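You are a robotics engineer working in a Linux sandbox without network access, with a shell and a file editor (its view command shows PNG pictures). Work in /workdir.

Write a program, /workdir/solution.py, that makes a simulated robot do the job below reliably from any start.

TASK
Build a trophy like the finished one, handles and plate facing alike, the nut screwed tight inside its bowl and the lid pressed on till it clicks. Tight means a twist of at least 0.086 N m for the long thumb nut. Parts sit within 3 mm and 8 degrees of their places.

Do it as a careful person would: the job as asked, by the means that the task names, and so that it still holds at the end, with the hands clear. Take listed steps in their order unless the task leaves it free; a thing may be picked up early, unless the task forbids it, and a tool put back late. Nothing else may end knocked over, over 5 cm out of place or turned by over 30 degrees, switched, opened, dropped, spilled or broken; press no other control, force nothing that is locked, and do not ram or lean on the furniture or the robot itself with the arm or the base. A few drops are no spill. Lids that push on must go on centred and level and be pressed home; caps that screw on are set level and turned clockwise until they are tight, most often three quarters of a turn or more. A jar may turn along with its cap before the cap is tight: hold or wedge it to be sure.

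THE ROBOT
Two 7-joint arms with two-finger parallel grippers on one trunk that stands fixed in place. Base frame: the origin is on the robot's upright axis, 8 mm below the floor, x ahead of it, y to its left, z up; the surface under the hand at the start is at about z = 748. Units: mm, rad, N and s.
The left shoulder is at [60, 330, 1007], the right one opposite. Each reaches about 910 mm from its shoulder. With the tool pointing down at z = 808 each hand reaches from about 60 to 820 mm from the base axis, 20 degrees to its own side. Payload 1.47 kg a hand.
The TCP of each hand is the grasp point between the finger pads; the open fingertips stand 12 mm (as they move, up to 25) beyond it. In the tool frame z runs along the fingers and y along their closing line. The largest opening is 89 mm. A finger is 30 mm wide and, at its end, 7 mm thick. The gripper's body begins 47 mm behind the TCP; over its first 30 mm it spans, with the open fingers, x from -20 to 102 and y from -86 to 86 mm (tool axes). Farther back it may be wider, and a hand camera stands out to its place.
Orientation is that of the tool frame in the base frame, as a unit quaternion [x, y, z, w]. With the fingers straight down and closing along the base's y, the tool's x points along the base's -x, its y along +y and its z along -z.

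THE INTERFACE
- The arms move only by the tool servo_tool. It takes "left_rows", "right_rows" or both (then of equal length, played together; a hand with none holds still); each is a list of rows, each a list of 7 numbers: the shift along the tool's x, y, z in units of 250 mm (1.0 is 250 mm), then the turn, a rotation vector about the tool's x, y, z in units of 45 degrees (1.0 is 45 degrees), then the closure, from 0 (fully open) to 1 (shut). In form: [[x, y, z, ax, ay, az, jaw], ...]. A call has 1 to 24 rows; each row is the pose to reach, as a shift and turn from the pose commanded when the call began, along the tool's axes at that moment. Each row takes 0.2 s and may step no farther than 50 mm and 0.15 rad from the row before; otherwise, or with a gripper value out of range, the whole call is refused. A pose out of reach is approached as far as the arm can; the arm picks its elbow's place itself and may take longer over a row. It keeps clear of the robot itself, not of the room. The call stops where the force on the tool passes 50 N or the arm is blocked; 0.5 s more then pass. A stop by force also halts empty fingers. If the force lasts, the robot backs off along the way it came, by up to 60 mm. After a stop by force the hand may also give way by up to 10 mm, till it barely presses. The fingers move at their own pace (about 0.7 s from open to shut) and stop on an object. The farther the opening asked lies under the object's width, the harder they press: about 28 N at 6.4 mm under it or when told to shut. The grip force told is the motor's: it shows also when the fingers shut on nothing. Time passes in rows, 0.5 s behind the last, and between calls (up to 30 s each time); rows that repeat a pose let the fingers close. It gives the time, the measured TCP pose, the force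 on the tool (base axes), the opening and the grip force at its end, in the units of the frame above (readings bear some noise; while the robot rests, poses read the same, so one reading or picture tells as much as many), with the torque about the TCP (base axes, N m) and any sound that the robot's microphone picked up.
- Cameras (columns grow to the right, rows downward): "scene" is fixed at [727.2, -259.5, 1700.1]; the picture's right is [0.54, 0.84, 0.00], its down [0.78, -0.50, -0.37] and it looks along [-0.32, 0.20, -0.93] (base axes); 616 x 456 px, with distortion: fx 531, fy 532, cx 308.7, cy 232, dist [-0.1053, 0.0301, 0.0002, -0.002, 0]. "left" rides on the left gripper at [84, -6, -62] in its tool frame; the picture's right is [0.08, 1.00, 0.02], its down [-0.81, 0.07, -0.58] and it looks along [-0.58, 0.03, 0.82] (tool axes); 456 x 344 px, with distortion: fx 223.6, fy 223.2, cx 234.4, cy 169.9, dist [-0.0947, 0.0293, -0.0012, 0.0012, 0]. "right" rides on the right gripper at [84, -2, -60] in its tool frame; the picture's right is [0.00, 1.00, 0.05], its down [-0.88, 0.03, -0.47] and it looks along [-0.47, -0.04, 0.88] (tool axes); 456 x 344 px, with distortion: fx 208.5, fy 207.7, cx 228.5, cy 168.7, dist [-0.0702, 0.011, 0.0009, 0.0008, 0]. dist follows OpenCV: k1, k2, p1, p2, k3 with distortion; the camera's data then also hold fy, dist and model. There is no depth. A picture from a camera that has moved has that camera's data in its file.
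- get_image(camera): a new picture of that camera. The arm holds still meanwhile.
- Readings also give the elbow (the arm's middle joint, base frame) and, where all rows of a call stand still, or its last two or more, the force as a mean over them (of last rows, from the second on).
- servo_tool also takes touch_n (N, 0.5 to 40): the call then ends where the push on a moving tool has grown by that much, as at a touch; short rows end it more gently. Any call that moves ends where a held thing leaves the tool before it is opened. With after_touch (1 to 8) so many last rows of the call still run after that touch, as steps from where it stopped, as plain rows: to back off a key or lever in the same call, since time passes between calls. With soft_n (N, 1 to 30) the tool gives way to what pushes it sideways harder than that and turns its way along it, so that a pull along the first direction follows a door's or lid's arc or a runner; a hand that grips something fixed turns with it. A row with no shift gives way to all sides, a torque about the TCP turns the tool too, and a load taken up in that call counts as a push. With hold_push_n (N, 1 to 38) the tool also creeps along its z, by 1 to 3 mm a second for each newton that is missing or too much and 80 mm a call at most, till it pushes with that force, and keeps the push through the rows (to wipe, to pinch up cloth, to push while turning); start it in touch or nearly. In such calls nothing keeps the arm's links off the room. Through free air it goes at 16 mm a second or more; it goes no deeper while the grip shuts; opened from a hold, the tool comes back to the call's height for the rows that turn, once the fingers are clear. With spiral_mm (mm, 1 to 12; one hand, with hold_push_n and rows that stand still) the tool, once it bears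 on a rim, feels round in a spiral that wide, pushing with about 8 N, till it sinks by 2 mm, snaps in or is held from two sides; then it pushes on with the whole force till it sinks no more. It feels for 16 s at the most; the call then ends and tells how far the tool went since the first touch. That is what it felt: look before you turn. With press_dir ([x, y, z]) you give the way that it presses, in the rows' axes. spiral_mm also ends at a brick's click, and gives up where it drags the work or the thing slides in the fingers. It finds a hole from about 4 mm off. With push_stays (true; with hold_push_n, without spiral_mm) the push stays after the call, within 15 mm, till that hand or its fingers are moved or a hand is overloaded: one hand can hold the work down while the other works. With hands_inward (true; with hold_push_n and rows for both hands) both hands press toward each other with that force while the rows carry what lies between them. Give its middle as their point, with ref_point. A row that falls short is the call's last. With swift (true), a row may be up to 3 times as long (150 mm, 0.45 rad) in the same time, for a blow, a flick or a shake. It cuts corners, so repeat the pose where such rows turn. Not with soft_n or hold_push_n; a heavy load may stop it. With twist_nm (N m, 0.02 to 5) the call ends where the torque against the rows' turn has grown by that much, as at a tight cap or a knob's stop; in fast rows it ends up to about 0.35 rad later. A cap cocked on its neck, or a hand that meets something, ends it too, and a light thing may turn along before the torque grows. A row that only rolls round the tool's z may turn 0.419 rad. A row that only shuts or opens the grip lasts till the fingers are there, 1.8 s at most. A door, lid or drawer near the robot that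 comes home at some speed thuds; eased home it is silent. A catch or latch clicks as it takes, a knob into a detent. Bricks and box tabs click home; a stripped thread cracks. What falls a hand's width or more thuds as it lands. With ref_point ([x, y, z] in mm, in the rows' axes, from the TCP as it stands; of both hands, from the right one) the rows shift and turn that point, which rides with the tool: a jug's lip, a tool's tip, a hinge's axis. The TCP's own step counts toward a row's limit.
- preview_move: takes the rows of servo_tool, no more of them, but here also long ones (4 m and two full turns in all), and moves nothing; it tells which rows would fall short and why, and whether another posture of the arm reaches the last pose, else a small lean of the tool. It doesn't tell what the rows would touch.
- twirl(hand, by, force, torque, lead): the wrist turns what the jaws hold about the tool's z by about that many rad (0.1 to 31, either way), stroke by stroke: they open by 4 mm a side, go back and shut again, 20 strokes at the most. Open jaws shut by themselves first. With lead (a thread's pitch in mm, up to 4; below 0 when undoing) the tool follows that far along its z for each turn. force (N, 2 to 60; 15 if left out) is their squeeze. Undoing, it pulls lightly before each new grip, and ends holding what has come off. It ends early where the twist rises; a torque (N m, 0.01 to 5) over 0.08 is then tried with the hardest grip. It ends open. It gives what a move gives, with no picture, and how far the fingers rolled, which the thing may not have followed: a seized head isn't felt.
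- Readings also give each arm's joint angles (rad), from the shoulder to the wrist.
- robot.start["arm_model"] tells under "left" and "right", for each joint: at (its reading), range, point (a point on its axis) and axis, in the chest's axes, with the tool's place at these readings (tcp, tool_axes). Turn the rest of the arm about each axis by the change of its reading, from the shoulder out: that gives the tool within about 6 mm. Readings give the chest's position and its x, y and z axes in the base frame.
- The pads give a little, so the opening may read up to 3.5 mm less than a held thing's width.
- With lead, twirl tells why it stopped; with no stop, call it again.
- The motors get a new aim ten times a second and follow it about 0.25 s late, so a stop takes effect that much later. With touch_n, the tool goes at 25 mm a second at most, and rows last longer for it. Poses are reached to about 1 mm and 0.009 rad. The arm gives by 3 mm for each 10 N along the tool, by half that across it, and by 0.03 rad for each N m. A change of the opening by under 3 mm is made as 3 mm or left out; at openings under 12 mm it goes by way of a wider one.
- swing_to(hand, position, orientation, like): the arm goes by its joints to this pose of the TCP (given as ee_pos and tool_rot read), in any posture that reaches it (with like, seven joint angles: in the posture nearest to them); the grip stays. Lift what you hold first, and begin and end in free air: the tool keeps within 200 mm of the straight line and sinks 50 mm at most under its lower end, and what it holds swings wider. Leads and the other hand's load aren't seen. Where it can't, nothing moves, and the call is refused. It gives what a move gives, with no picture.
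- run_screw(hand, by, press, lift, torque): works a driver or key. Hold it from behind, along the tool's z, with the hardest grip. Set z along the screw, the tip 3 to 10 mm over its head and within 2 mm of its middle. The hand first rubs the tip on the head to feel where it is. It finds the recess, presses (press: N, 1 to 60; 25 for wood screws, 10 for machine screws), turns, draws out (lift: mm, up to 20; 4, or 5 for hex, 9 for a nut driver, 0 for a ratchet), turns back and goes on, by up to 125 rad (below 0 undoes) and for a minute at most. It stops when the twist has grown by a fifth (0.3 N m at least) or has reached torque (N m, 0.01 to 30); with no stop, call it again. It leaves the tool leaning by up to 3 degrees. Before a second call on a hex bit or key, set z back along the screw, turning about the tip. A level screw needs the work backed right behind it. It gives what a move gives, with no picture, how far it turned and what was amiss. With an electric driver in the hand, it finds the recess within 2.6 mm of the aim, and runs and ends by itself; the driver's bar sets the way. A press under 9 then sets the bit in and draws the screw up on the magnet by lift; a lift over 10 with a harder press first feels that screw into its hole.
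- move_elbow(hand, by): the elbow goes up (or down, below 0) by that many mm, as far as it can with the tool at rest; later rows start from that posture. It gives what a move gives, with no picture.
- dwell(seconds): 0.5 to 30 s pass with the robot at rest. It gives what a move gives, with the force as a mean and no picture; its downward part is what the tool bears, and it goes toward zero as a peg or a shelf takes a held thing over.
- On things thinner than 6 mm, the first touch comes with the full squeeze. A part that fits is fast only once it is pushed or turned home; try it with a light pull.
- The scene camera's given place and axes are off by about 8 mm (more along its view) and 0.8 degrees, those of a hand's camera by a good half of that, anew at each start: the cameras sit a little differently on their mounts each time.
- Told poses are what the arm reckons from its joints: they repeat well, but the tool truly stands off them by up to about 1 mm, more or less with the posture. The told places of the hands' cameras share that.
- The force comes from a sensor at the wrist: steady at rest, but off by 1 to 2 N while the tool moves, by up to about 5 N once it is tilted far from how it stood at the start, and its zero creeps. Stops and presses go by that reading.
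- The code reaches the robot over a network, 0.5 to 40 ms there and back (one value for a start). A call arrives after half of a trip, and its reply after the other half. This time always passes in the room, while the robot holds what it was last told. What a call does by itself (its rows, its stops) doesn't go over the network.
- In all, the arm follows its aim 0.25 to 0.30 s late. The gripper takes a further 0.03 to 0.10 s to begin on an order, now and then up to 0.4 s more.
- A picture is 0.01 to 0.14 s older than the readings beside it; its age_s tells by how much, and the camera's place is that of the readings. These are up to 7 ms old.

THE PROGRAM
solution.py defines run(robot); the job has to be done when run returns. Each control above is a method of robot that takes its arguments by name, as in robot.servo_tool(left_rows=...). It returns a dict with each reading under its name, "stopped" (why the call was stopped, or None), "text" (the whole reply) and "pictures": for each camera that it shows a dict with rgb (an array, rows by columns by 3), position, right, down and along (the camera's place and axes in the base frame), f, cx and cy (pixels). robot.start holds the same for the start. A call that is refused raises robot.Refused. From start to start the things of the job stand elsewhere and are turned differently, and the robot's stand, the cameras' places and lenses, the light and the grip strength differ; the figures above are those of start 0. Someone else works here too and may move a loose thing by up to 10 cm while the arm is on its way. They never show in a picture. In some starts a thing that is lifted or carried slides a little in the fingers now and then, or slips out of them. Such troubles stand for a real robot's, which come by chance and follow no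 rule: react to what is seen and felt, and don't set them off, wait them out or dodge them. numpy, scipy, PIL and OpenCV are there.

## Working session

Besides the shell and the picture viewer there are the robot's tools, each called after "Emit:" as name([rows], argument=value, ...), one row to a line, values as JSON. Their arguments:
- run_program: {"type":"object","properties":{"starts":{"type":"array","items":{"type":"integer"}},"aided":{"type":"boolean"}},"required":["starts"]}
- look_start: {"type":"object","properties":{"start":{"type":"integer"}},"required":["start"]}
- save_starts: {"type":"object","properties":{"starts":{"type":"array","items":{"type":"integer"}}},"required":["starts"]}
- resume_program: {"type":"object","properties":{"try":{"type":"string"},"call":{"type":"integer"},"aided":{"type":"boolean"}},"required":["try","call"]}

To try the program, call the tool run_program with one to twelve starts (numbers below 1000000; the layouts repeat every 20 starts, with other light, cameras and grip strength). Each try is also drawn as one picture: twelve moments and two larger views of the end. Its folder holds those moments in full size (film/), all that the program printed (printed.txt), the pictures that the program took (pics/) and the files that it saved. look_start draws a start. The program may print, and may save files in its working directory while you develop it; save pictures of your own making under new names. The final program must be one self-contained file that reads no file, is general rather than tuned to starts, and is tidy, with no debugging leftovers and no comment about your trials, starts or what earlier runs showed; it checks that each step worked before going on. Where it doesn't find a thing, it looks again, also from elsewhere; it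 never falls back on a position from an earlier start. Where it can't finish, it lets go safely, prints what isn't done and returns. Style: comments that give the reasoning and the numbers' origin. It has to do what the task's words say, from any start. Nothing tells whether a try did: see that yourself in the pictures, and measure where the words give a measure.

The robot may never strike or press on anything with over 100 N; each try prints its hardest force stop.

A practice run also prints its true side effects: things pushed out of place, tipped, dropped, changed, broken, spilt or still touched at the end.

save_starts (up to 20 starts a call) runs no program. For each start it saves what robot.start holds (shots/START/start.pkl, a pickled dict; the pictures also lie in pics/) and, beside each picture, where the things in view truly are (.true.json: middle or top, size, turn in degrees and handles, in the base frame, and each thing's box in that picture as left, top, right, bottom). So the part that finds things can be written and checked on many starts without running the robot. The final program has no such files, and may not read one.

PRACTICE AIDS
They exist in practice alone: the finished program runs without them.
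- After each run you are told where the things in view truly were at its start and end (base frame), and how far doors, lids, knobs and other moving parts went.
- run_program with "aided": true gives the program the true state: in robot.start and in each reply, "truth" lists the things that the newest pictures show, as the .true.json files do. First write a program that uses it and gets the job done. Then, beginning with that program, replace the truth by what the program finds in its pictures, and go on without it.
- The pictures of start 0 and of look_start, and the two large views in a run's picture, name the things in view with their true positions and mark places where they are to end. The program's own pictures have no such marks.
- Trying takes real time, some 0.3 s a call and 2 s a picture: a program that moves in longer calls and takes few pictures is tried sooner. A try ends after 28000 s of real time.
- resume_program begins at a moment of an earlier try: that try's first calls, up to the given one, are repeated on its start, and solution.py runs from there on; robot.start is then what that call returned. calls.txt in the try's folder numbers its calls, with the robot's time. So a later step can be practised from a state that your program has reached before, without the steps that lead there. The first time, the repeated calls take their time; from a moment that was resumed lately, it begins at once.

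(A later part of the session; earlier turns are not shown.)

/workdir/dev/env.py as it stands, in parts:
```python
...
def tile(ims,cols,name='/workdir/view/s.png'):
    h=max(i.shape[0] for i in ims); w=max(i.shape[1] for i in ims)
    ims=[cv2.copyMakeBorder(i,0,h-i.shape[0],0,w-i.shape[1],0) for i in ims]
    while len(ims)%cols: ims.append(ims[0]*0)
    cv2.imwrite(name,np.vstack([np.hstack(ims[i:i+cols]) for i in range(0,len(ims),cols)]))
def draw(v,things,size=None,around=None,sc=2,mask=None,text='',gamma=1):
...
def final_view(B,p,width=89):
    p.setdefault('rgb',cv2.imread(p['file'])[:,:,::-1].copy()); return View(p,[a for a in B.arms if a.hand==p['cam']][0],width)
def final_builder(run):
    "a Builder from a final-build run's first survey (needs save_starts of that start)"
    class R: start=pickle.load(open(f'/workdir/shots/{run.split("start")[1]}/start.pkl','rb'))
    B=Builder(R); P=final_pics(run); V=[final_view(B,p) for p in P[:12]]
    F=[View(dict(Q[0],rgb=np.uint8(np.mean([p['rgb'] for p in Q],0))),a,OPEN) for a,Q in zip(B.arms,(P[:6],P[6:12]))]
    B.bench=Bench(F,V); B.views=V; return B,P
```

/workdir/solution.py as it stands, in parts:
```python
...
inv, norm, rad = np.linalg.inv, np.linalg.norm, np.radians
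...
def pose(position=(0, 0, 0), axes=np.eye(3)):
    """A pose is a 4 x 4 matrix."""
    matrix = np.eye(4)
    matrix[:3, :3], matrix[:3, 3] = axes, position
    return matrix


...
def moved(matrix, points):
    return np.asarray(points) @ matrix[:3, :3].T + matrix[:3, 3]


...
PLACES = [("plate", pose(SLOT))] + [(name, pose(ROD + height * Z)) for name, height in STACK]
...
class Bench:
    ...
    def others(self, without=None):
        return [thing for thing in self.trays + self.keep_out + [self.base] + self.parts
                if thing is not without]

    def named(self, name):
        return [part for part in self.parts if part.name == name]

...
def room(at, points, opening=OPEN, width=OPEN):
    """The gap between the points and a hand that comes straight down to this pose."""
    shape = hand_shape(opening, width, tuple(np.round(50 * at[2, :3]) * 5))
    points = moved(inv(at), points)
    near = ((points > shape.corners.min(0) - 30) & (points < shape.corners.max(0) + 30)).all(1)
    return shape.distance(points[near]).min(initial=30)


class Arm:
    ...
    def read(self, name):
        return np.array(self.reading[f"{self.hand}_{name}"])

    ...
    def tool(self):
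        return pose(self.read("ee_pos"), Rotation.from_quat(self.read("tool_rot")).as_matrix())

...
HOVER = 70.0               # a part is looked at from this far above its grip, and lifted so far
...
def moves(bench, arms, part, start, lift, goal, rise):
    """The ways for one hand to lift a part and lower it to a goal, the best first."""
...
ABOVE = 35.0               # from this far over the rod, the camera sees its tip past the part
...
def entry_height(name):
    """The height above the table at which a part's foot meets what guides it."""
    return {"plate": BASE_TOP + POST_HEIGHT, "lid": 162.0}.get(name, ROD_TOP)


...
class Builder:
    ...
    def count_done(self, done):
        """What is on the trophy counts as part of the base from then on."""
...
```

Emit:
run_program(starts=[440,441,442,443,444,445,446,447,448,449])

```text
start 440: the program ran to its end; ended at 709 s after 297 calls; force stops 0; side effects: none; picture: runs/048_start440/film.png
truly, at the start (base frame, mm): marble trophy base middle [603.0, -88.0, 812.0], turned -99.0 degrees; trophy plate middle [500.0, -176.0, 757.0], turned -170.0 degrees; trophy plinth middle [450.0, -261.0, 748.0], turned -85.0 degrees; trophy collar middle [521.0, -303.0, 745.0], turned -66.0 degrees; trophy column middle [569.0, -240.0, 762.0], turned -73.0 degrees; trophy collar middle [583.0, 75.0, 745.0], turned -75.0 degrees; trophy stem middle [591.0, 134.0, 753.0], turned -155.0 degrees; trophy bowl middle [510.0, 115.0, 759.0], turned -132.0 degrees; long thumb nut middle [552.0, 209.0, 749.0], turned -40.0 degrees; star lid middle [466.0, -424.0, 768.0], turned 21.0 degrees; red trophy parts tray middle [499.0, -251.0, 746.0], turned 56.0 degrees; blue trophy parts tray middle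 [543.0, 158.0, 744.0], turned 81.0 degrees; paint brush middle [637.0, -316.0, 743.0], turned 74.0 degrees; paint brush middle [684.0, -310.0, 743.0], turned 77.0 degrees
truly, at the end (base frame, mm): marble trophy base middle [604.0, -88.0, 812.0], turned -99.0 degrees; trophy plate middle [562.0, -81.0, 783.0], turned -99.0 degrees; trophy plinth middle [617.0, -91.0, 774.0], turned -99.0 degrees; trophy collar middle [618.0, -91.0, 785.0], turned -68.0 degrees; trophy column middle [618.0, -91.0, 810.0], turned -93.0 degrees; trophy collar middle [617.0, -91.0, 835.0], turned 120.0 degrees; trophy stem middle [618.0, -90.0, 851.0], turned 104.0 degrees; trophy bowl middle [618.0, -91.0, 881.0], turned 80.0 degrees; long thumb nut middle [617.0, -90.0, 894.0], turned 82.0 degrees; star lid middle [618.0, -90.0, 924.0], turned -99.0 degrees
The trophy is built: the nut is tight and the lid has clicked.

start 441: the program ran to its end; ended at 686 s after 294 calls; force stops 0; side effects: none; picture: runs/048_start441/film.png
truly, at the start (base frame, mm): marble trophy base middle [624.0, -101.0, 804.0], turned -5.0 degrees; trophy plate middle [517.0, -262.0, 750.0], turned 145.0 degrees; trophy plinth middle [506.0, -158.0, 741.0], turned -171.0 degrees; trophy collar middle [412.0, -175.0, 738.0], turned 67.0 degrees; trophy column middle [419.0, -284.0, 755.0], turned -67.0 degrees; trophy collar middle [512.0, 245.0, 738.0], turned 39.0 degrees; trophy stem middle [540.0, 149.0, 746.0], turned -150.0 degrees; trophy bowl middle [594.0, 209.0, 752.0], turned -92.0 degrees; long thumb nut middle [472.0, -396.0, 738.0], turned -9.0 degrees; star lid middle [612.0, 113.0, 765.0], turned -128.0 degrees; blue trophy parts tray middle [567.0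, 169.0, 737.0], turned -90.0 degrees; blunt pencil middle [569.0, -570.0, 734.0], turned 71.0 degrees; blunt pencil middle [604.0, -562.0, 734.0], turned 77.0 degrees; paint brush middle [610.0, -298.0, 736.0], turned 83.0 degrees; blunt pencil middle [626.0, -566.0, 734.0], turned 80.0 degrees; red trophy parts tray middle [470.0, -232.0, 739.0], turned -82.0 degrees
truly, at the end (base frame, mm): marble trophy base middle [625.0, -100.0, 804.0], turned -5.0 degrees; trophy plate middle [620.0, -142.0, 776.0], turned -5.0 degrees; trophy plinth middle [626.0, -86.0, 767.0], turned 85.0 degrees; trophy collar middle [626.0, -87.0, 778.0], turned -30.0 degrees; trophy column middle [625.0, -86.0, 803.0], turned -70.0 degrees; trophy collar middle [626.0, -86.0, 828.0], turned 75.0 degrees; trophy bowl middle [626.0, -86.0, 874.0], turned 175.0 degrees; star lid middle [626.0, -86.0, 917.0], turned 175.0 degrees
The trophy is built: the nut is tight and the lid has clicked.

start 442: the program ran to its end; ended at 801 s after 350 calls; force stops 0; side effects: none; picture: runs/048_start442/film.png
truly, at the start (base frame, mm): marble trophy base middle [471.0, 63.0, 812.0], turned -14.0 degrees; trophy plate middle [550.0, -146.0, 758.0], turned 159.0 degrees; trophy plinth middle [520.0, -60.0, 749.0], turned 112.0 degrees; trophy collar middle [433.0, -104.0, 746.0], turned 148.0 degrees; trophy column middle [478.0, -148.0, 763.0], turned -103.0 degrees; trophy collar middle [328.0, 307.0, 746.0], turned -75.0 degrees; trophy stem middle [343.0, 235.0, 754.0], turned -14.0 degrees; trophy bowl middle [414.0, 288.0, 760.0], turned 147.0 degrees; long thumb nut middle [379.0, 194.0, 750.0], turned 56.0 degrees; star lid middle [539.0, -295.0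, 768.0], turned 101.0 degrees; blue trophy parts tray middle [390.0, 258.0, 745.0], turned -81.0 degrees; finished trophy middle [443.0, 509.0, 847.0], turned -93.0 degrees; greeting card middle [652.0, 431.0, 739.0], turned -57.0 degrees; red trophy parts tray middle [499.0, -127.0, 747.0], turned -74.0 degrees; greeting card middle [609.0, 523.0, 738.0], turned -76.0 degrees; award card middle [712.0, 151.0, 740.0], turned -75.0 degrees
truly, at the end (base frame, mm): marble trophy base middle [471.0, 63.0, 812.0], turned -14.0 degrees; trophy plate middle [462.0, 22.0, 784.0], turned -14.0 degrees; trophy plinth middle [475.0, 77.0, 775.0], turned -13.0 degrees; trophy collar middle [474.0, 76.0, 786.0], turned 23.0 degrees; trophy column middle [475.0, 76.0, 811.0], turned -95.0 degrees; trophy collar middle [475.0, 77.0, 836.0], turned -99.0 degrees; trophy bowl middle [475.0, 77.0, 882.0], turned 165.0 degrees; star lid middle [475.0, 77.0, 924.0], turned 165.0 degrees; finished trophy middle [443.0, 509.0, 847.0], turned -93.0 degrees
truly, parts that move: glue gun stand switch turns from -12 (shut) to 12 (open) degrees: -12 at the start, -12 to -12 on the way, -12 at the end
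Setback with the lid: stopped in row 7 (right hand): the held thing left the tool; the commanded pose is now the measured one
The trophy is built: the nut is tight and the lid has clicked.

start 443: the program ran to its end; ended at 649 s after 276 calls; force stops 0; side effects: none; picture: runs/048_start443/film.png
truly, at the start (base frame, mm): marble trophy base middle [489.0, -22.0, 821.0], turned 56.0 degrees; trophy plate middle [561.0, 132.0, 767.0], turned -178.0 degrees; trophy plinth middle [585.0, 246.0, 758.0], turned -167.0 degrees; trophy collar middle [515.0, 227.0, 755.0], turned -12.0 degrees; trophy column middle [503.0, 161.0, 772.0], turned -114.0 degrees; trophy collar middle [489.0, -156.0, 755.0], turned 25.0 degrees; trophy stem middle [466.0, -250.0, 763.0], turned -5.0 degrees; trophy bowl middle [560.0, -184.0, 769.0], turned 128.0 degrees; long thumb nut middle [522.0, -390.0, 755.0], turned 167.0 degrees; star lid middle [533.0, -318.0, 781.0], turned -102.0 degrees; blue trophy parts tray middle [517.0, -241.0, 754.0], turned -102.0 degrees; paint brush middle [639.0, -262.0, 752.0], turned 85.0 degrees; paint brush middle [664.0, -264.0, 752.0], turned 88.0 degrees; red trophy parts tray middle [539.0, 188.0, 756.0], turned -100.0 degrees; blunt pencil middle [580.0, -536.0, 751.0], turned 49.0 degrees; blunt pencil middle [653.0, -534.0, 751.0], turned 84.0 degrees
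truly, at the end (base frame, mm): marble trophy base middle [490.0, -22.0, 821.0], turned 56.0 degrees; trophy plate middle [524.0, -46.0, 793.0], turned 56.0 degrees; trophy plinth middle [478.0, -14.0, 784.0], turned -34.0 degrees; trophy collar middle [478.0, -14.0, 795.0], turned -28.0 degrees; trophy column middle [478.0, -14.0, 820.0], turned -68.0 degrees; trophy collar middle [479.0, -14.0, 845.0], turned 176.0 degrees; trophy stem middle [478.0, -15.0, 861.0], turned 65.0 degrees; trophy bowl middle [478.0, -15.0, 891.0], turned -124.0 degrees; long thumb nut middle [478.0, -14.0, 904.0], turned -75.0 degrees; star lid middle [478.0, -15.0, 933.0], turned -124.0 degrees; blunt pencil middle [580.0, -536.0, 751.0], turned 49.0 degrees
The trophy is built: the nut is tight and the lid has clicked.

start 444: the program ran to its end; ended at 749 s after 317 calls; force stops 0; side effects: none; picture: runs/048_start444/film.png
truly, at the start (base frame, mm): marble trophy base middle [423.0, 71.0, 817.0], turned -130.0 degrees; trophy plate middle [480.0, -185.0, 762.0], turned 14.0 degrees; trophy plinth middle [489.0, -108.0, 753.0], turned 25.0 degrees; trophy collar middle [403.0, -84.0, 750.0], turned -95.0 degrees; trophy column middle [392.0, -183.0, 767.0], turned -162.0 degrees; trophy collar middle [418.0, 365.0, 750.0], turned 161.0 degrees; trophy stem middle [399.0, 294.0, 758.0], turned -82.0 degrees; trophy bowl middle [488.0, 351.0, 764.0], turned 9.0 degrees; long thumb nut middle [439.0, -283.0, 750.0], turned 11.0 degrees; star lid middle [459.0, 269.0, 777.0], turned 84.0 degrees; red trophy parts tray middle [458.0, -133.0, 751.0], turned -95.0 degrees; blue trophy parts tray middle [444.0, 309.0, 749.0], turned -104.0 degrees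; paint brush middle [603.0, -123.0, 748.0], turned 91.0 degrees; paint brush middle [641.0, -142.0, 748.0], turned 84.0 degrees; award card middle [718.0, 116.0, 744.0], turned -88.0 degrees; award card middle [718.0, 116.0, 743.0], turned -90.0 degrees
truly, at the end (base frame, mm): marble trophy base middle [424.0, 71.0, 817.0], turned -130.0 degrees; trophy plate middle [393.0, 98.0, 788.0], turned -130.0 degrees; trophy plinth middle [435.0, 62.0, 779.0], turned 50.0 degrees; trophy collar middle [435.0, 62.0, 790.0], turned 139.0 degrees; trophy column middle [435.0, 62.0, 815.0], turned 67.0 degrees; trophy collar middle [435.0, 61.0, 840.0], turned 67.0 degrees; trophy stem middle [435.0, 62.0, 856.0], turned -137.0 degrees; trophy bowl middle [435.0, 61.0, 886.0], turned -130.0 degrees; star lid middle [435.0, 61.0, 929.0], turned 50.0 degrees; finished trophy middle [539.0, 541.0, 851.0], turned -94.0 degrees; blue trophy parts tray middle [444.0, 309.0, 749.0], turned -104.0 degrees; blunt pencil middle [550.0, -441.0, 746.0], turned 41.0 degrees
truly, parts that move: glue gun stand switch turns from -12 (shut) to 12 (open) degrees: -12 at the start, -12 to -12 on the way, -12 at the end; shavings drawer slides from 0 (shut) to 60 (open) mm: 0 at the start, 0 to 0 on the way, 0 at the end; sharpener crank turns from 0 (shut) to 360 (open) degrees: -0 at the start, -0 to -0 on the way, -0 at the end
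Setback with the collar: the collar isn't where it was
The trophy is built: the nut is tight and the lid has clicked.

start 445: the program ran to its end; ended at 961 s after 406 calls; force stops 0; side effects: none; picture: runs/048_start445/film.png
truly, at the start (base frame, mm): marble trophy base middle [513.0, 73.0, 815.0], turned 11.0 degrees; trophy plate middle [482.0, -158.0, 761.0], turned -53.0 degrees; trophy plinth middle [463.0, -77.0, 752.0], turned -80.0 degrees; trophy collar middle [380.0, -102.0, 749.0], turned 22.0 degrees; trophy column middle [396.0, -152.0, 766.0], turned 7.0 degrees; trophy collar middle [449.0, 353.0, 749.0], turned -71.0 degrees; trophy stem middle [452.0, 261.0, 757.0], turned -172.0 degrees; trophy bowl middle [503.0, 315.0, 763.0], turned 118.0 degrees; long thumb nut middle [436.0, -279.0, 749.0], turned -177.0 degrees; star lid middle [508.0, -304.0, 771.0], turned 159.0 degrees; blue trophy parts tray middle [480.0, 280.0, 748.0], turned -97.0 degrees; red trophy parts tray middle [442.0, -122.0, 750.0], turned -82.0 degrees; paint brush middle [579.0, -219.0, 746.0], turned 99.0 degrees; paint brush middle [630.0, -179.0, 746.0], turned 86.0 degrees; greeting card middle [752.0, 311.0, 741.0], turned -48.0 degrees; award card middle [741.0, 70.0, 743.0], turned -93.0 degrees
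truly, at the end (base frame, mm): marble trophy base middle [513.0, 73.0, 815.0], turned 11.0 degrees; trophy plate middle [521.0, 32.0, 787.0], turned 11.0 degrees; trophy plinth middle [511.0, 87.0, 778.0], turned -79.0 degrees; trophy collar middle [511.0, 87.0, 839.0], turned 10.0 degrees; trophy column middle [511.0, 87.0, 814.0], turned 73.0 degrees; trophy collar middle [511.0, 87.0, 789.0], turned -125.0 degrees; trophy stem middle [511.0, 87.0, 855.0], turned 135.0 degrees; trophy bowl middle [511.0, 87.0, 885.0], turned -168.0 degrees; long thumb nut middle [511.0, 87.0, 898.0], turned 154.0 degrees; star lid middle [511.0, 87.0, 927.0], turned -169.0 degrees; blunt pencil middle [548.0, -464.0, 745.0], turned 58.0 degrees; finished trophy middle [623.0, 503.0, 850.0], turned -49.0 degrees
truly, parts that move: glue gun stand switch turns from -12 (shut) to 12 (open) degrees: -12 at the start, -12 to -12 on the way, -12 at the end; shavings drawer slides from 0 (shut) to 60 (open) mm: 0 at the start, 0 to 0 on the way, 0 at the end; sharpener crank turns from 0 (shut) to 360 (open) degrees: -0 at the start, -0 to -0 on the way, -0 at the end
Setback with the collar: the hand met something on its way to the collar
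Setback with the stem: the stem isn't where it was
Setback with the nut: stopped in row 4 (left hand): the held thing left the tool; the commanded pose is now the measured one
The trophy is built: the nut is tight and the lid has clicked.

start 446: the program ran to its end; ended at 662 s after 282 calls; force stops 0; side effects: none; picture: runs/048_start446/film.png
truly, at the start (base frame, mm): marble trophy base middle [611.0, -125.0, 813.0], turned -150.0 degrees; trophy plate middle [556.0, 59.0, 759.0], turned 159.0 degrees; trophy plinth middle [599.0, 108.0, 750.0], turned -28.0 degrees; trophy collar middle [514.0, 143.0, 747.0], turned -129.0 degrees; trophy column middle [507.0, 91.0, 764.0], turned 36.0 degrees; trophy collar middle [422.0, -284.0, 747.0], turned 26.0 degrees; trophy stem middle [442.0, -351.0, 755.0], turned -51.0 degrees; trophy bowl middle [514.0, -259.0, 761.0], turned -148.0 degrees; long thumb nut middle [458.0, -393.0, 763.0], turned -168.0 degrees; star lid middle [528.0, -354.0, 773.0], turned 118.0 degrees; blue trophy parts tray middle [478.0, -322.0, 746.0], turned -84.0 degrees; paint brush middle [607.0, -361.0, 744.0], turned 97.0 degrees; paint brush middle [654.0, -373.0, 744.0], turned 82.0 degrees; blunt pencil middle [586.0, -603.0, 742.0], turned 78.0 degrees; red trophy parts tray middle [548.0, 102.0, 748.0], turned -113.0 degrees; wooden door plaque middle [766.0, -343.0, 745.0], turned 99.0 degrees
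truly, at the end (base frame, mm): marble trophy base middle [611.0, -125.0, 813.0], turned -149.0 degrees; trophy plate middle [590.0, -89.0, 785.0], turned -149.0 degrees; trophy plinth middle [619.0, -137.0, 776.0], turned 31.0 degrees; trophy collar middle [619.0, -137.0, 837.0], turned -45.0 degrees; trophy column middle [619.0, -137.0, 812.0], turned -68.0 degrees; trophy collar middle [619.0, -137.0, 787.0], turned -68.0 degrees; trophy stem middle [619.0, -137.0, 853.0], turned -53.0 degrees; trophy bowl middle [619.0, -137.0, 882.0], turned -149.0 degrees; long thumb nut middle [618.0, -137.0, 895.0], turned -172.0 degrees; star lid middle [619.0, -137.0, 925.0], turned 31.0 degrees; blue trophy parts tray middle [478.0, -322.0, 746.0], turned -84.0 degrees
The trophy is built: the nut is tight and the lid has clicked.

start 447: the program ran to its end; ended at 650 s after 274 calls; force stops 0; side effects: none; picture: runs/048_start447/film.png
truly, at the start (base frame, mm): marble trophy base middle [568.0, 40.0, 816.0], turned -172.0 degrees; trophy plate middle [543.0, -117.0, 761.0], turned 172.0 degrees; trophy plinth middle [554.0, -172.0, 752.0], turned 71.0 degrees; trophy collar middle [645.0, -170.0, 749.0], turned 164.0 degrees; trophy column middle [626.0, -114.0, 766.0], turned 177.0 degrees; trophy collar middle [608.0, 207.0, 749.0], turned 176.0 degrees; trophy stem middle [627.0, 270.0, 757.0], turned -150.0 degrees; trophy bowl middle [525.0, 233.0, 763.0], turned 161.0 degrees; long thumb nut middle [556.0, 303.0, 753.0], turned 69.0 degrees; star lid middle [610.0, -301.0, 772.0], turned 24.0 degrees; red trophy parts tray middle [592.0, -140.0, 750.0], turned 93.0 degrees; paint brush middle [726.0, -155.0, 747.0], turned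 86.0 degrees; paint brush middle [751.0, -123.0, 747.0], turned 86.0 degrees; blue trophy parts tray middle [581.0, 264.0, 748.0], turned 80.0 degrees; blunt pencil middle [671.0, -386.0, 745.0], turned 65.0 degrees; wooden door plaque middle [837.0, -106.0, 747.0], turned 73.0 degrees
truly, at the end (base frame, mm): marble trophy base middle [569.0, 40.0, 816.0], turned -172.0 degrees; trophy plate middle [563.0, 82.0, 787.0], turned -172.0 degrees; trophy plinth middle [570.0, 26.0, 778.0], turned 98.0 degrees; trophy collar middle [571.0, 26.0, 839.0], turned 66.0 degrees; trophy column middle [571.0, 26.0, 814.0], turned 102.0 degrees; trophy collar middle [571.0, 26.0, 789.0], turned -84.0 degrees; trophy stem middle [571.0, 26.0, 855.0], turned -23.0 degrees; trophy bowl middle [571.0, 26.0, 885.0], turned -173.0 degrees; long thumb nut middle [571.0, 26.0, 898.0], turned 34.0 degrees; star lid middle [571.0, 26.0, 928.0], turned 8.0 degrees
The trophy is built: the nut is tight and the lid has clicked.

start 448: the program ran to its end; ended at 646 s after 269 calls; force stops 0; side effects: none; picture: runs/048_start448/film.png
truly, at the start (base frame, mm): marble trophy base middle [545.0, -130.0, 820.0], turned 159.0 degrees; trophy plate middle [555.0, 18.0, 765.0], turned -165.0 degrees; trophy plinth middle [551.0, 128.0, 756.0], turned 72.0 degrees; trophy collar middle [477.0, 132.0, 753.0], turned 94.0 degrees; trophy column middle [455.0, 67.0, 770.0], turned -116.0 degrees; trophy collar middle [399.0, -243.0, 753.0], turned 140.0 degrees; trophy stem middle [374.0, -316.0, 761.0], turned -71.0 degrees; trophy bowl middle [473.0, -240.0, 767.0], turned -141.0 degrees; long thumb nut middle [427.0, -372.0, 757.0], turned 180.0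 degrees; star lid middle [419.0, -479.0, 776.0], turned 175.0 degrees; blue trophy parts tray middle [426.0, -303.0, 752.0], turned -97.0 degrees; red trophy parts tray middle [517.0, 85.0, 754.0], turned -102.0 degrees; paint brush middle [568.0, -373.0, 751.0], turned 91.0 degrees; finished trophy middle [574.0, 284.0, 854.0], turned -130.0 degrees; paint brush middle [603.0, -362.0, 751.0], turned 82.0 degrees; blunt pencil middle [500.0, -609.0, 749.0], turned 53.0 degrees
truly, at the end (base frame, mm): marble trophy base middle [546.0, -130.0, 820.0], turned 159.0 degrees; trophy plate middle [560.0, -91.0, 791.0], turned 159.0 degrees; trophy plinth middle [540.0, -143.0, 782.0], turned 69.0 degrees; trophy collar middle [540.0, -143.0, 793.0], turned -166.0 degrees; trophy column middle [541.0, -143.0, 818.0], turned 90.0 degrees; trophy collar middle [540.0, -143.0, 843.0], turned -98.0 degrees; trophy stem middle [541.0, -143.0, 859.0], turned 168.0 degrees; trophy bowl middle [541.0, -143.0, 889.0], turned -21.0 degrees; star lid middle [541.0, -143.0, 932.0], turned 160.0 degrees; blunt pencil middle [500.0, -609.0, 749.0], turned 53.0 degrees; blue trophy parts tray middle [426.0, -303.0, 752.0], turned -97.0 degrees
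The trophy is built: the nut is tight and the lid has clicked.

start 449: the program ran to its end; ended at 667 s after 274 calls; force stops 0; side effects: none; picture: runs/048_start449/film.png
truly, at the start (base frame, mm): marble trophy base middle [569.0, -12.0, 808.0], turned 134.0 degrees; trophy plate middle [569.0, 169.0, 753.0], turned 87.0 degrees; trophy plinth middle [631.0, 241.0, 744.0], turned 118.0 degrees; trophy collar middle [558.0, 274.0, 741.0], turned 71.0 degrees; trophy column middle [517.0, 221.0, 758.0], turned -132.0 degrees; trophy collar middle [476.0, -148.0, 741.0], turned 87.0 degrees; trophy stem middle [491.0, -198.0, 749.0], turned 51.0 degrees; trophy bowl middle [557.0, -150.0, 755.0], turned 127.0 degrees; long thumb nut middle [479.0, -377.0, 741.0], turned 122.0 degrees; star lid middle [532.0, -253.0, 768.0], turned 85.0 degrees; blue trophy parts tray middle [511.0, -209.0, 740.0], turned -86.0 degrees; red trophy parts tray middle [563.0, 216.0, 742.0], turned -121.0 degrees; paint brush middle [647.0, -254.0, 739.0], turned 80.0 degrees; paint brush middle [672.0, -258.0, 739.0], turned 83.0 degrees; blunt pencil middle [558.0, -494.0, 737.0], turned 81.0 degrees; finished trophy middle [607.0, 440.0, 842.0], turned -68.0 degrees
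truly, at the end (base frame, mm): marble trophy base middle [569.0, -11.0, 808.0], turned 134.0 degrees; trophy plate middle [600.0, 17.0, 779.0], turned 134.0 degrees; trophy plinth middle [559.0, -22.0, 770.0], turned 44.0 degrees; trophy collar middle [559.0, -22.0, 831.0], turned -94.0 degrees; trophy column middle [560.0, -21.0, 806.0], turned 4.0 degrees; trophy collar middle [559.0, -22.0, 781.0], turned -154.0 degrees; trophy stem middle [559.0, -22.0, 847.0], turned -125.0 degrees; trophy bowl middle [559.0, -22.0, 877.0], turned 133.0 degrees; long thumb nut middle [559.0, -21.0, 890.0], turned 107.0 degrees; star lid middle [559.0, -22.0, 920.0], turned 134.0 degrees; blunt pencil middle [558.0, -494.0, 737.0], turned 81.0 degrees; finished trophy middle [607.0, 440.0, 842.0], turned -68.0 degrees
truly, parts that move: sharpener crank turns from 0 (shut) to 360 (open) degrees: -0 at the start, -0 to -0 on the way, -0 at the end
The trophy is built: the nut is tight and the lid has clicked.
```

```bash
cd /workdir; export OMP_NUM_THREADS=1 OPENBLAS_NUM_THREADS=1; cmp solution.py dev/solution_047.py && echo same
cat > dev/t77.py <<'E'
exec(open('/workdir/dev/env.py').read())
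def trace(*a): pass
r='046_start425'; B,P=final_builder(r); b=B.bench; ims=[]
b.parts=[p for p in b.parts if p.name not in ('plate','plinth')]; B.count_done(2); place=PLACES[2][1]
goal, rise = b.base.pose @ place, entry_height('collar') - place[2, 3] + ABOVE
for c in b.named('collar'):
    for m in moves(b,B.arms,c,c.pose,HOVER,goal,rise)[:2]:
        at=c.pose@m.hold; print(c.middle,m.arm.hand,round(m.merit,2),m.opening,at[:3,3],at[:3,2],at[:3,1],{o.name:round(float(room(at,moved(o.pose,o.shape.skin),m.opening,m.width)),1) for o in b.others(c) if norm(o.middle-c.middle)<200},np.array(m.postures[0]))
for i in (22,23,24):
    v=final_view(B,P[i]); print(i,P[i]['file'][-14:],v.tool[:3,3],v.tool[:3,2],v.tool[:3,1]); ims.append(draw(v,[],sc=1,text=str(i)))
tile(ims,3)
E
python3 dev/t77.py; awk '$2>160 && $2<225' runs/046_start425/calls.txt | tr '\n' ';'
```

```text
same
70 161.7 s servo_tool;71 162.6 s servo_tool;72 162.6 s get_image;73 163.9 s servo_tool;74 166.6 s servo_tool;75 171.2 s servo_tool;76 175.7 s servo_tool;77 176.7 s servo_tool;78 177.6 s servo_tool;79 180.4 s servo_tool;80 181.3 s servo_tool;81 181.3 s get_image;82 183.8 s servo_tool;83 185.6 s swing_to;84 187.5 s servo_tool;85 187.5 s get_image;86 188.9 s servo_tool;87 192.0 s servo_tool;88 193.1 s servo_tool;89 195.2 s servo_tool;90 199.4 s swing_to;91 200.9 s servo_tool;92 205.0 s swing_to;93 207.8 s servo_tool;94 207.8 s get_image;95 209.3 s servo_tool;96 213.4 s servo_tool;97 213.4 s get_image;98 215.0 s servo_tool;99 216.9 s servo_tool;100 218.2 s servo_tool;101 222.9 s servo_tool;102 223.8 s servo_tool;103 223.8 s get_image;Traceback (most recent call last):
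  File "/workdir/dev/t77.py", line 7, in <module>
    for m in moves(b,B.arms,c,c.pose,HOVER,goal,rise)[:2]:
             ~~~~~^^^^^^^^^^^^^^^^^^^^^^^^^^^^^^^^^^^
  File "/workdir/dev/p5_plan.py", line 127, in moves
    takes = stances(bench, arms, part, start, grip, lift, (16, 7))
  File "/workdir/dev/p5_plan.py", line 99, in stances
    for cloud, reach in ((bench.obstacles(part), 400), (bench.clutter, 80)))
                                                        ^^^^^^^^^^^^^
AttributeError: 'Bench' object has no attribute 'clutter'
```

View /workdir/view/s.png

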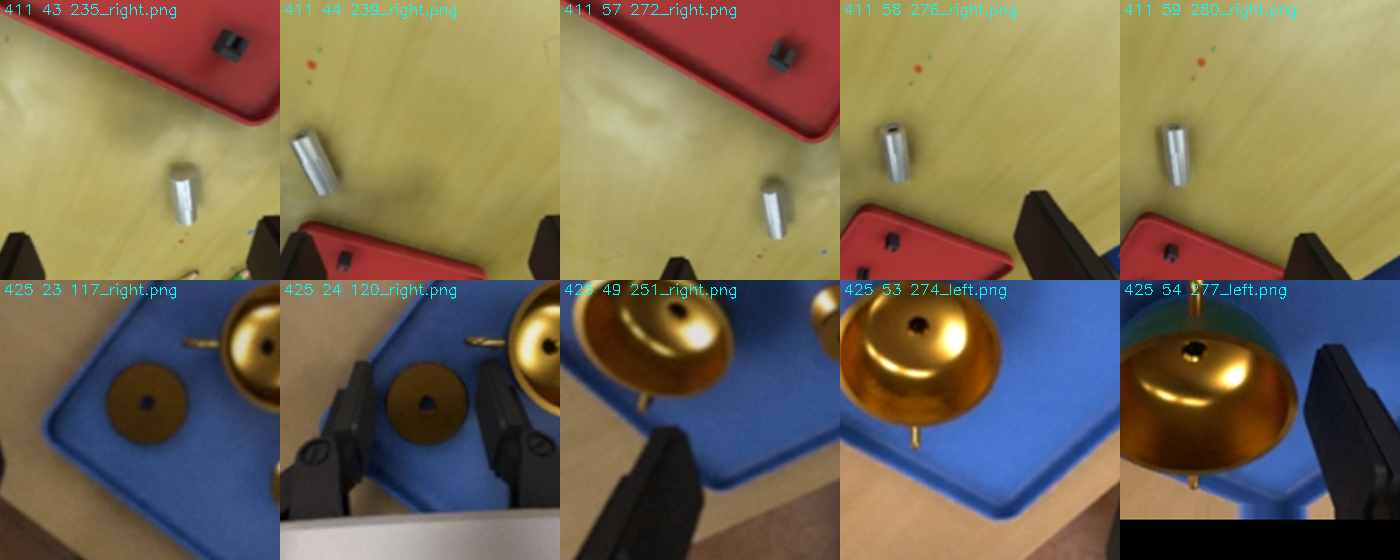

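```bash
cd /workdir; export OMP_NUM_THREADS=1 OPENBLAS_NUM_THREADS=1; sed -i 's/b=B.bench; ims=\[\]/b=B.bench; b.map_surface(B.views); ims=[]/' dev/t77.py; python3 dev/t77.py
```

```text
[448.05 352.54 739.93] right 8.08 48.5 [445.58 351.05 764.77] [ 0.49  0.3  -0.82] [ 0.52 -0.86  0.  ] {'blue tray': 1.8, 'bowl': 1.0, 'stem': 19.1} [ 1.11  0.95 -0.01  1.19 -0.6   0.55  1.01]
[448.05 352.54 739.93] left 3.65 48.5 [445.18 352.87 764.77] [ 0.57 -0.06 -0.82] [-0.11 -0.99  0.  ] {'blue tray': 1.0, 'bowl': 6.9, 'stem': 30.0} [ 0.18 -0.1  -0.1   2.64  2.27  0.01 -2.3 ]
[ 379.1  -102.19  739.93] left 8.3 48.5 [ 381.76 -101.03  764.77] [-0.53 -0.23 -0.82] [-0.4   0.92 -0.  ] {'red tray': 1.6, 'column': 1.6, 'nut': 30.0} [ 0.71  0.58  0.    1.68  0.58  1.23 -2.31]
22 s/106_left.png [ 381.99 -100.61  833.89] [-0.53 -0.23 -0.82] [-0.4   0.92  0.  ]
23 /117_right.png [445.91 351.41 835.53] [ 0.49  0.3  -0.82] [ 0.52 -0.86 -0.  ]
24 /120_right.png [446.36 352.25 765.11] [ 0.49  0.3  -0.82] [ 0.52 -0.86 -0.  ]
```

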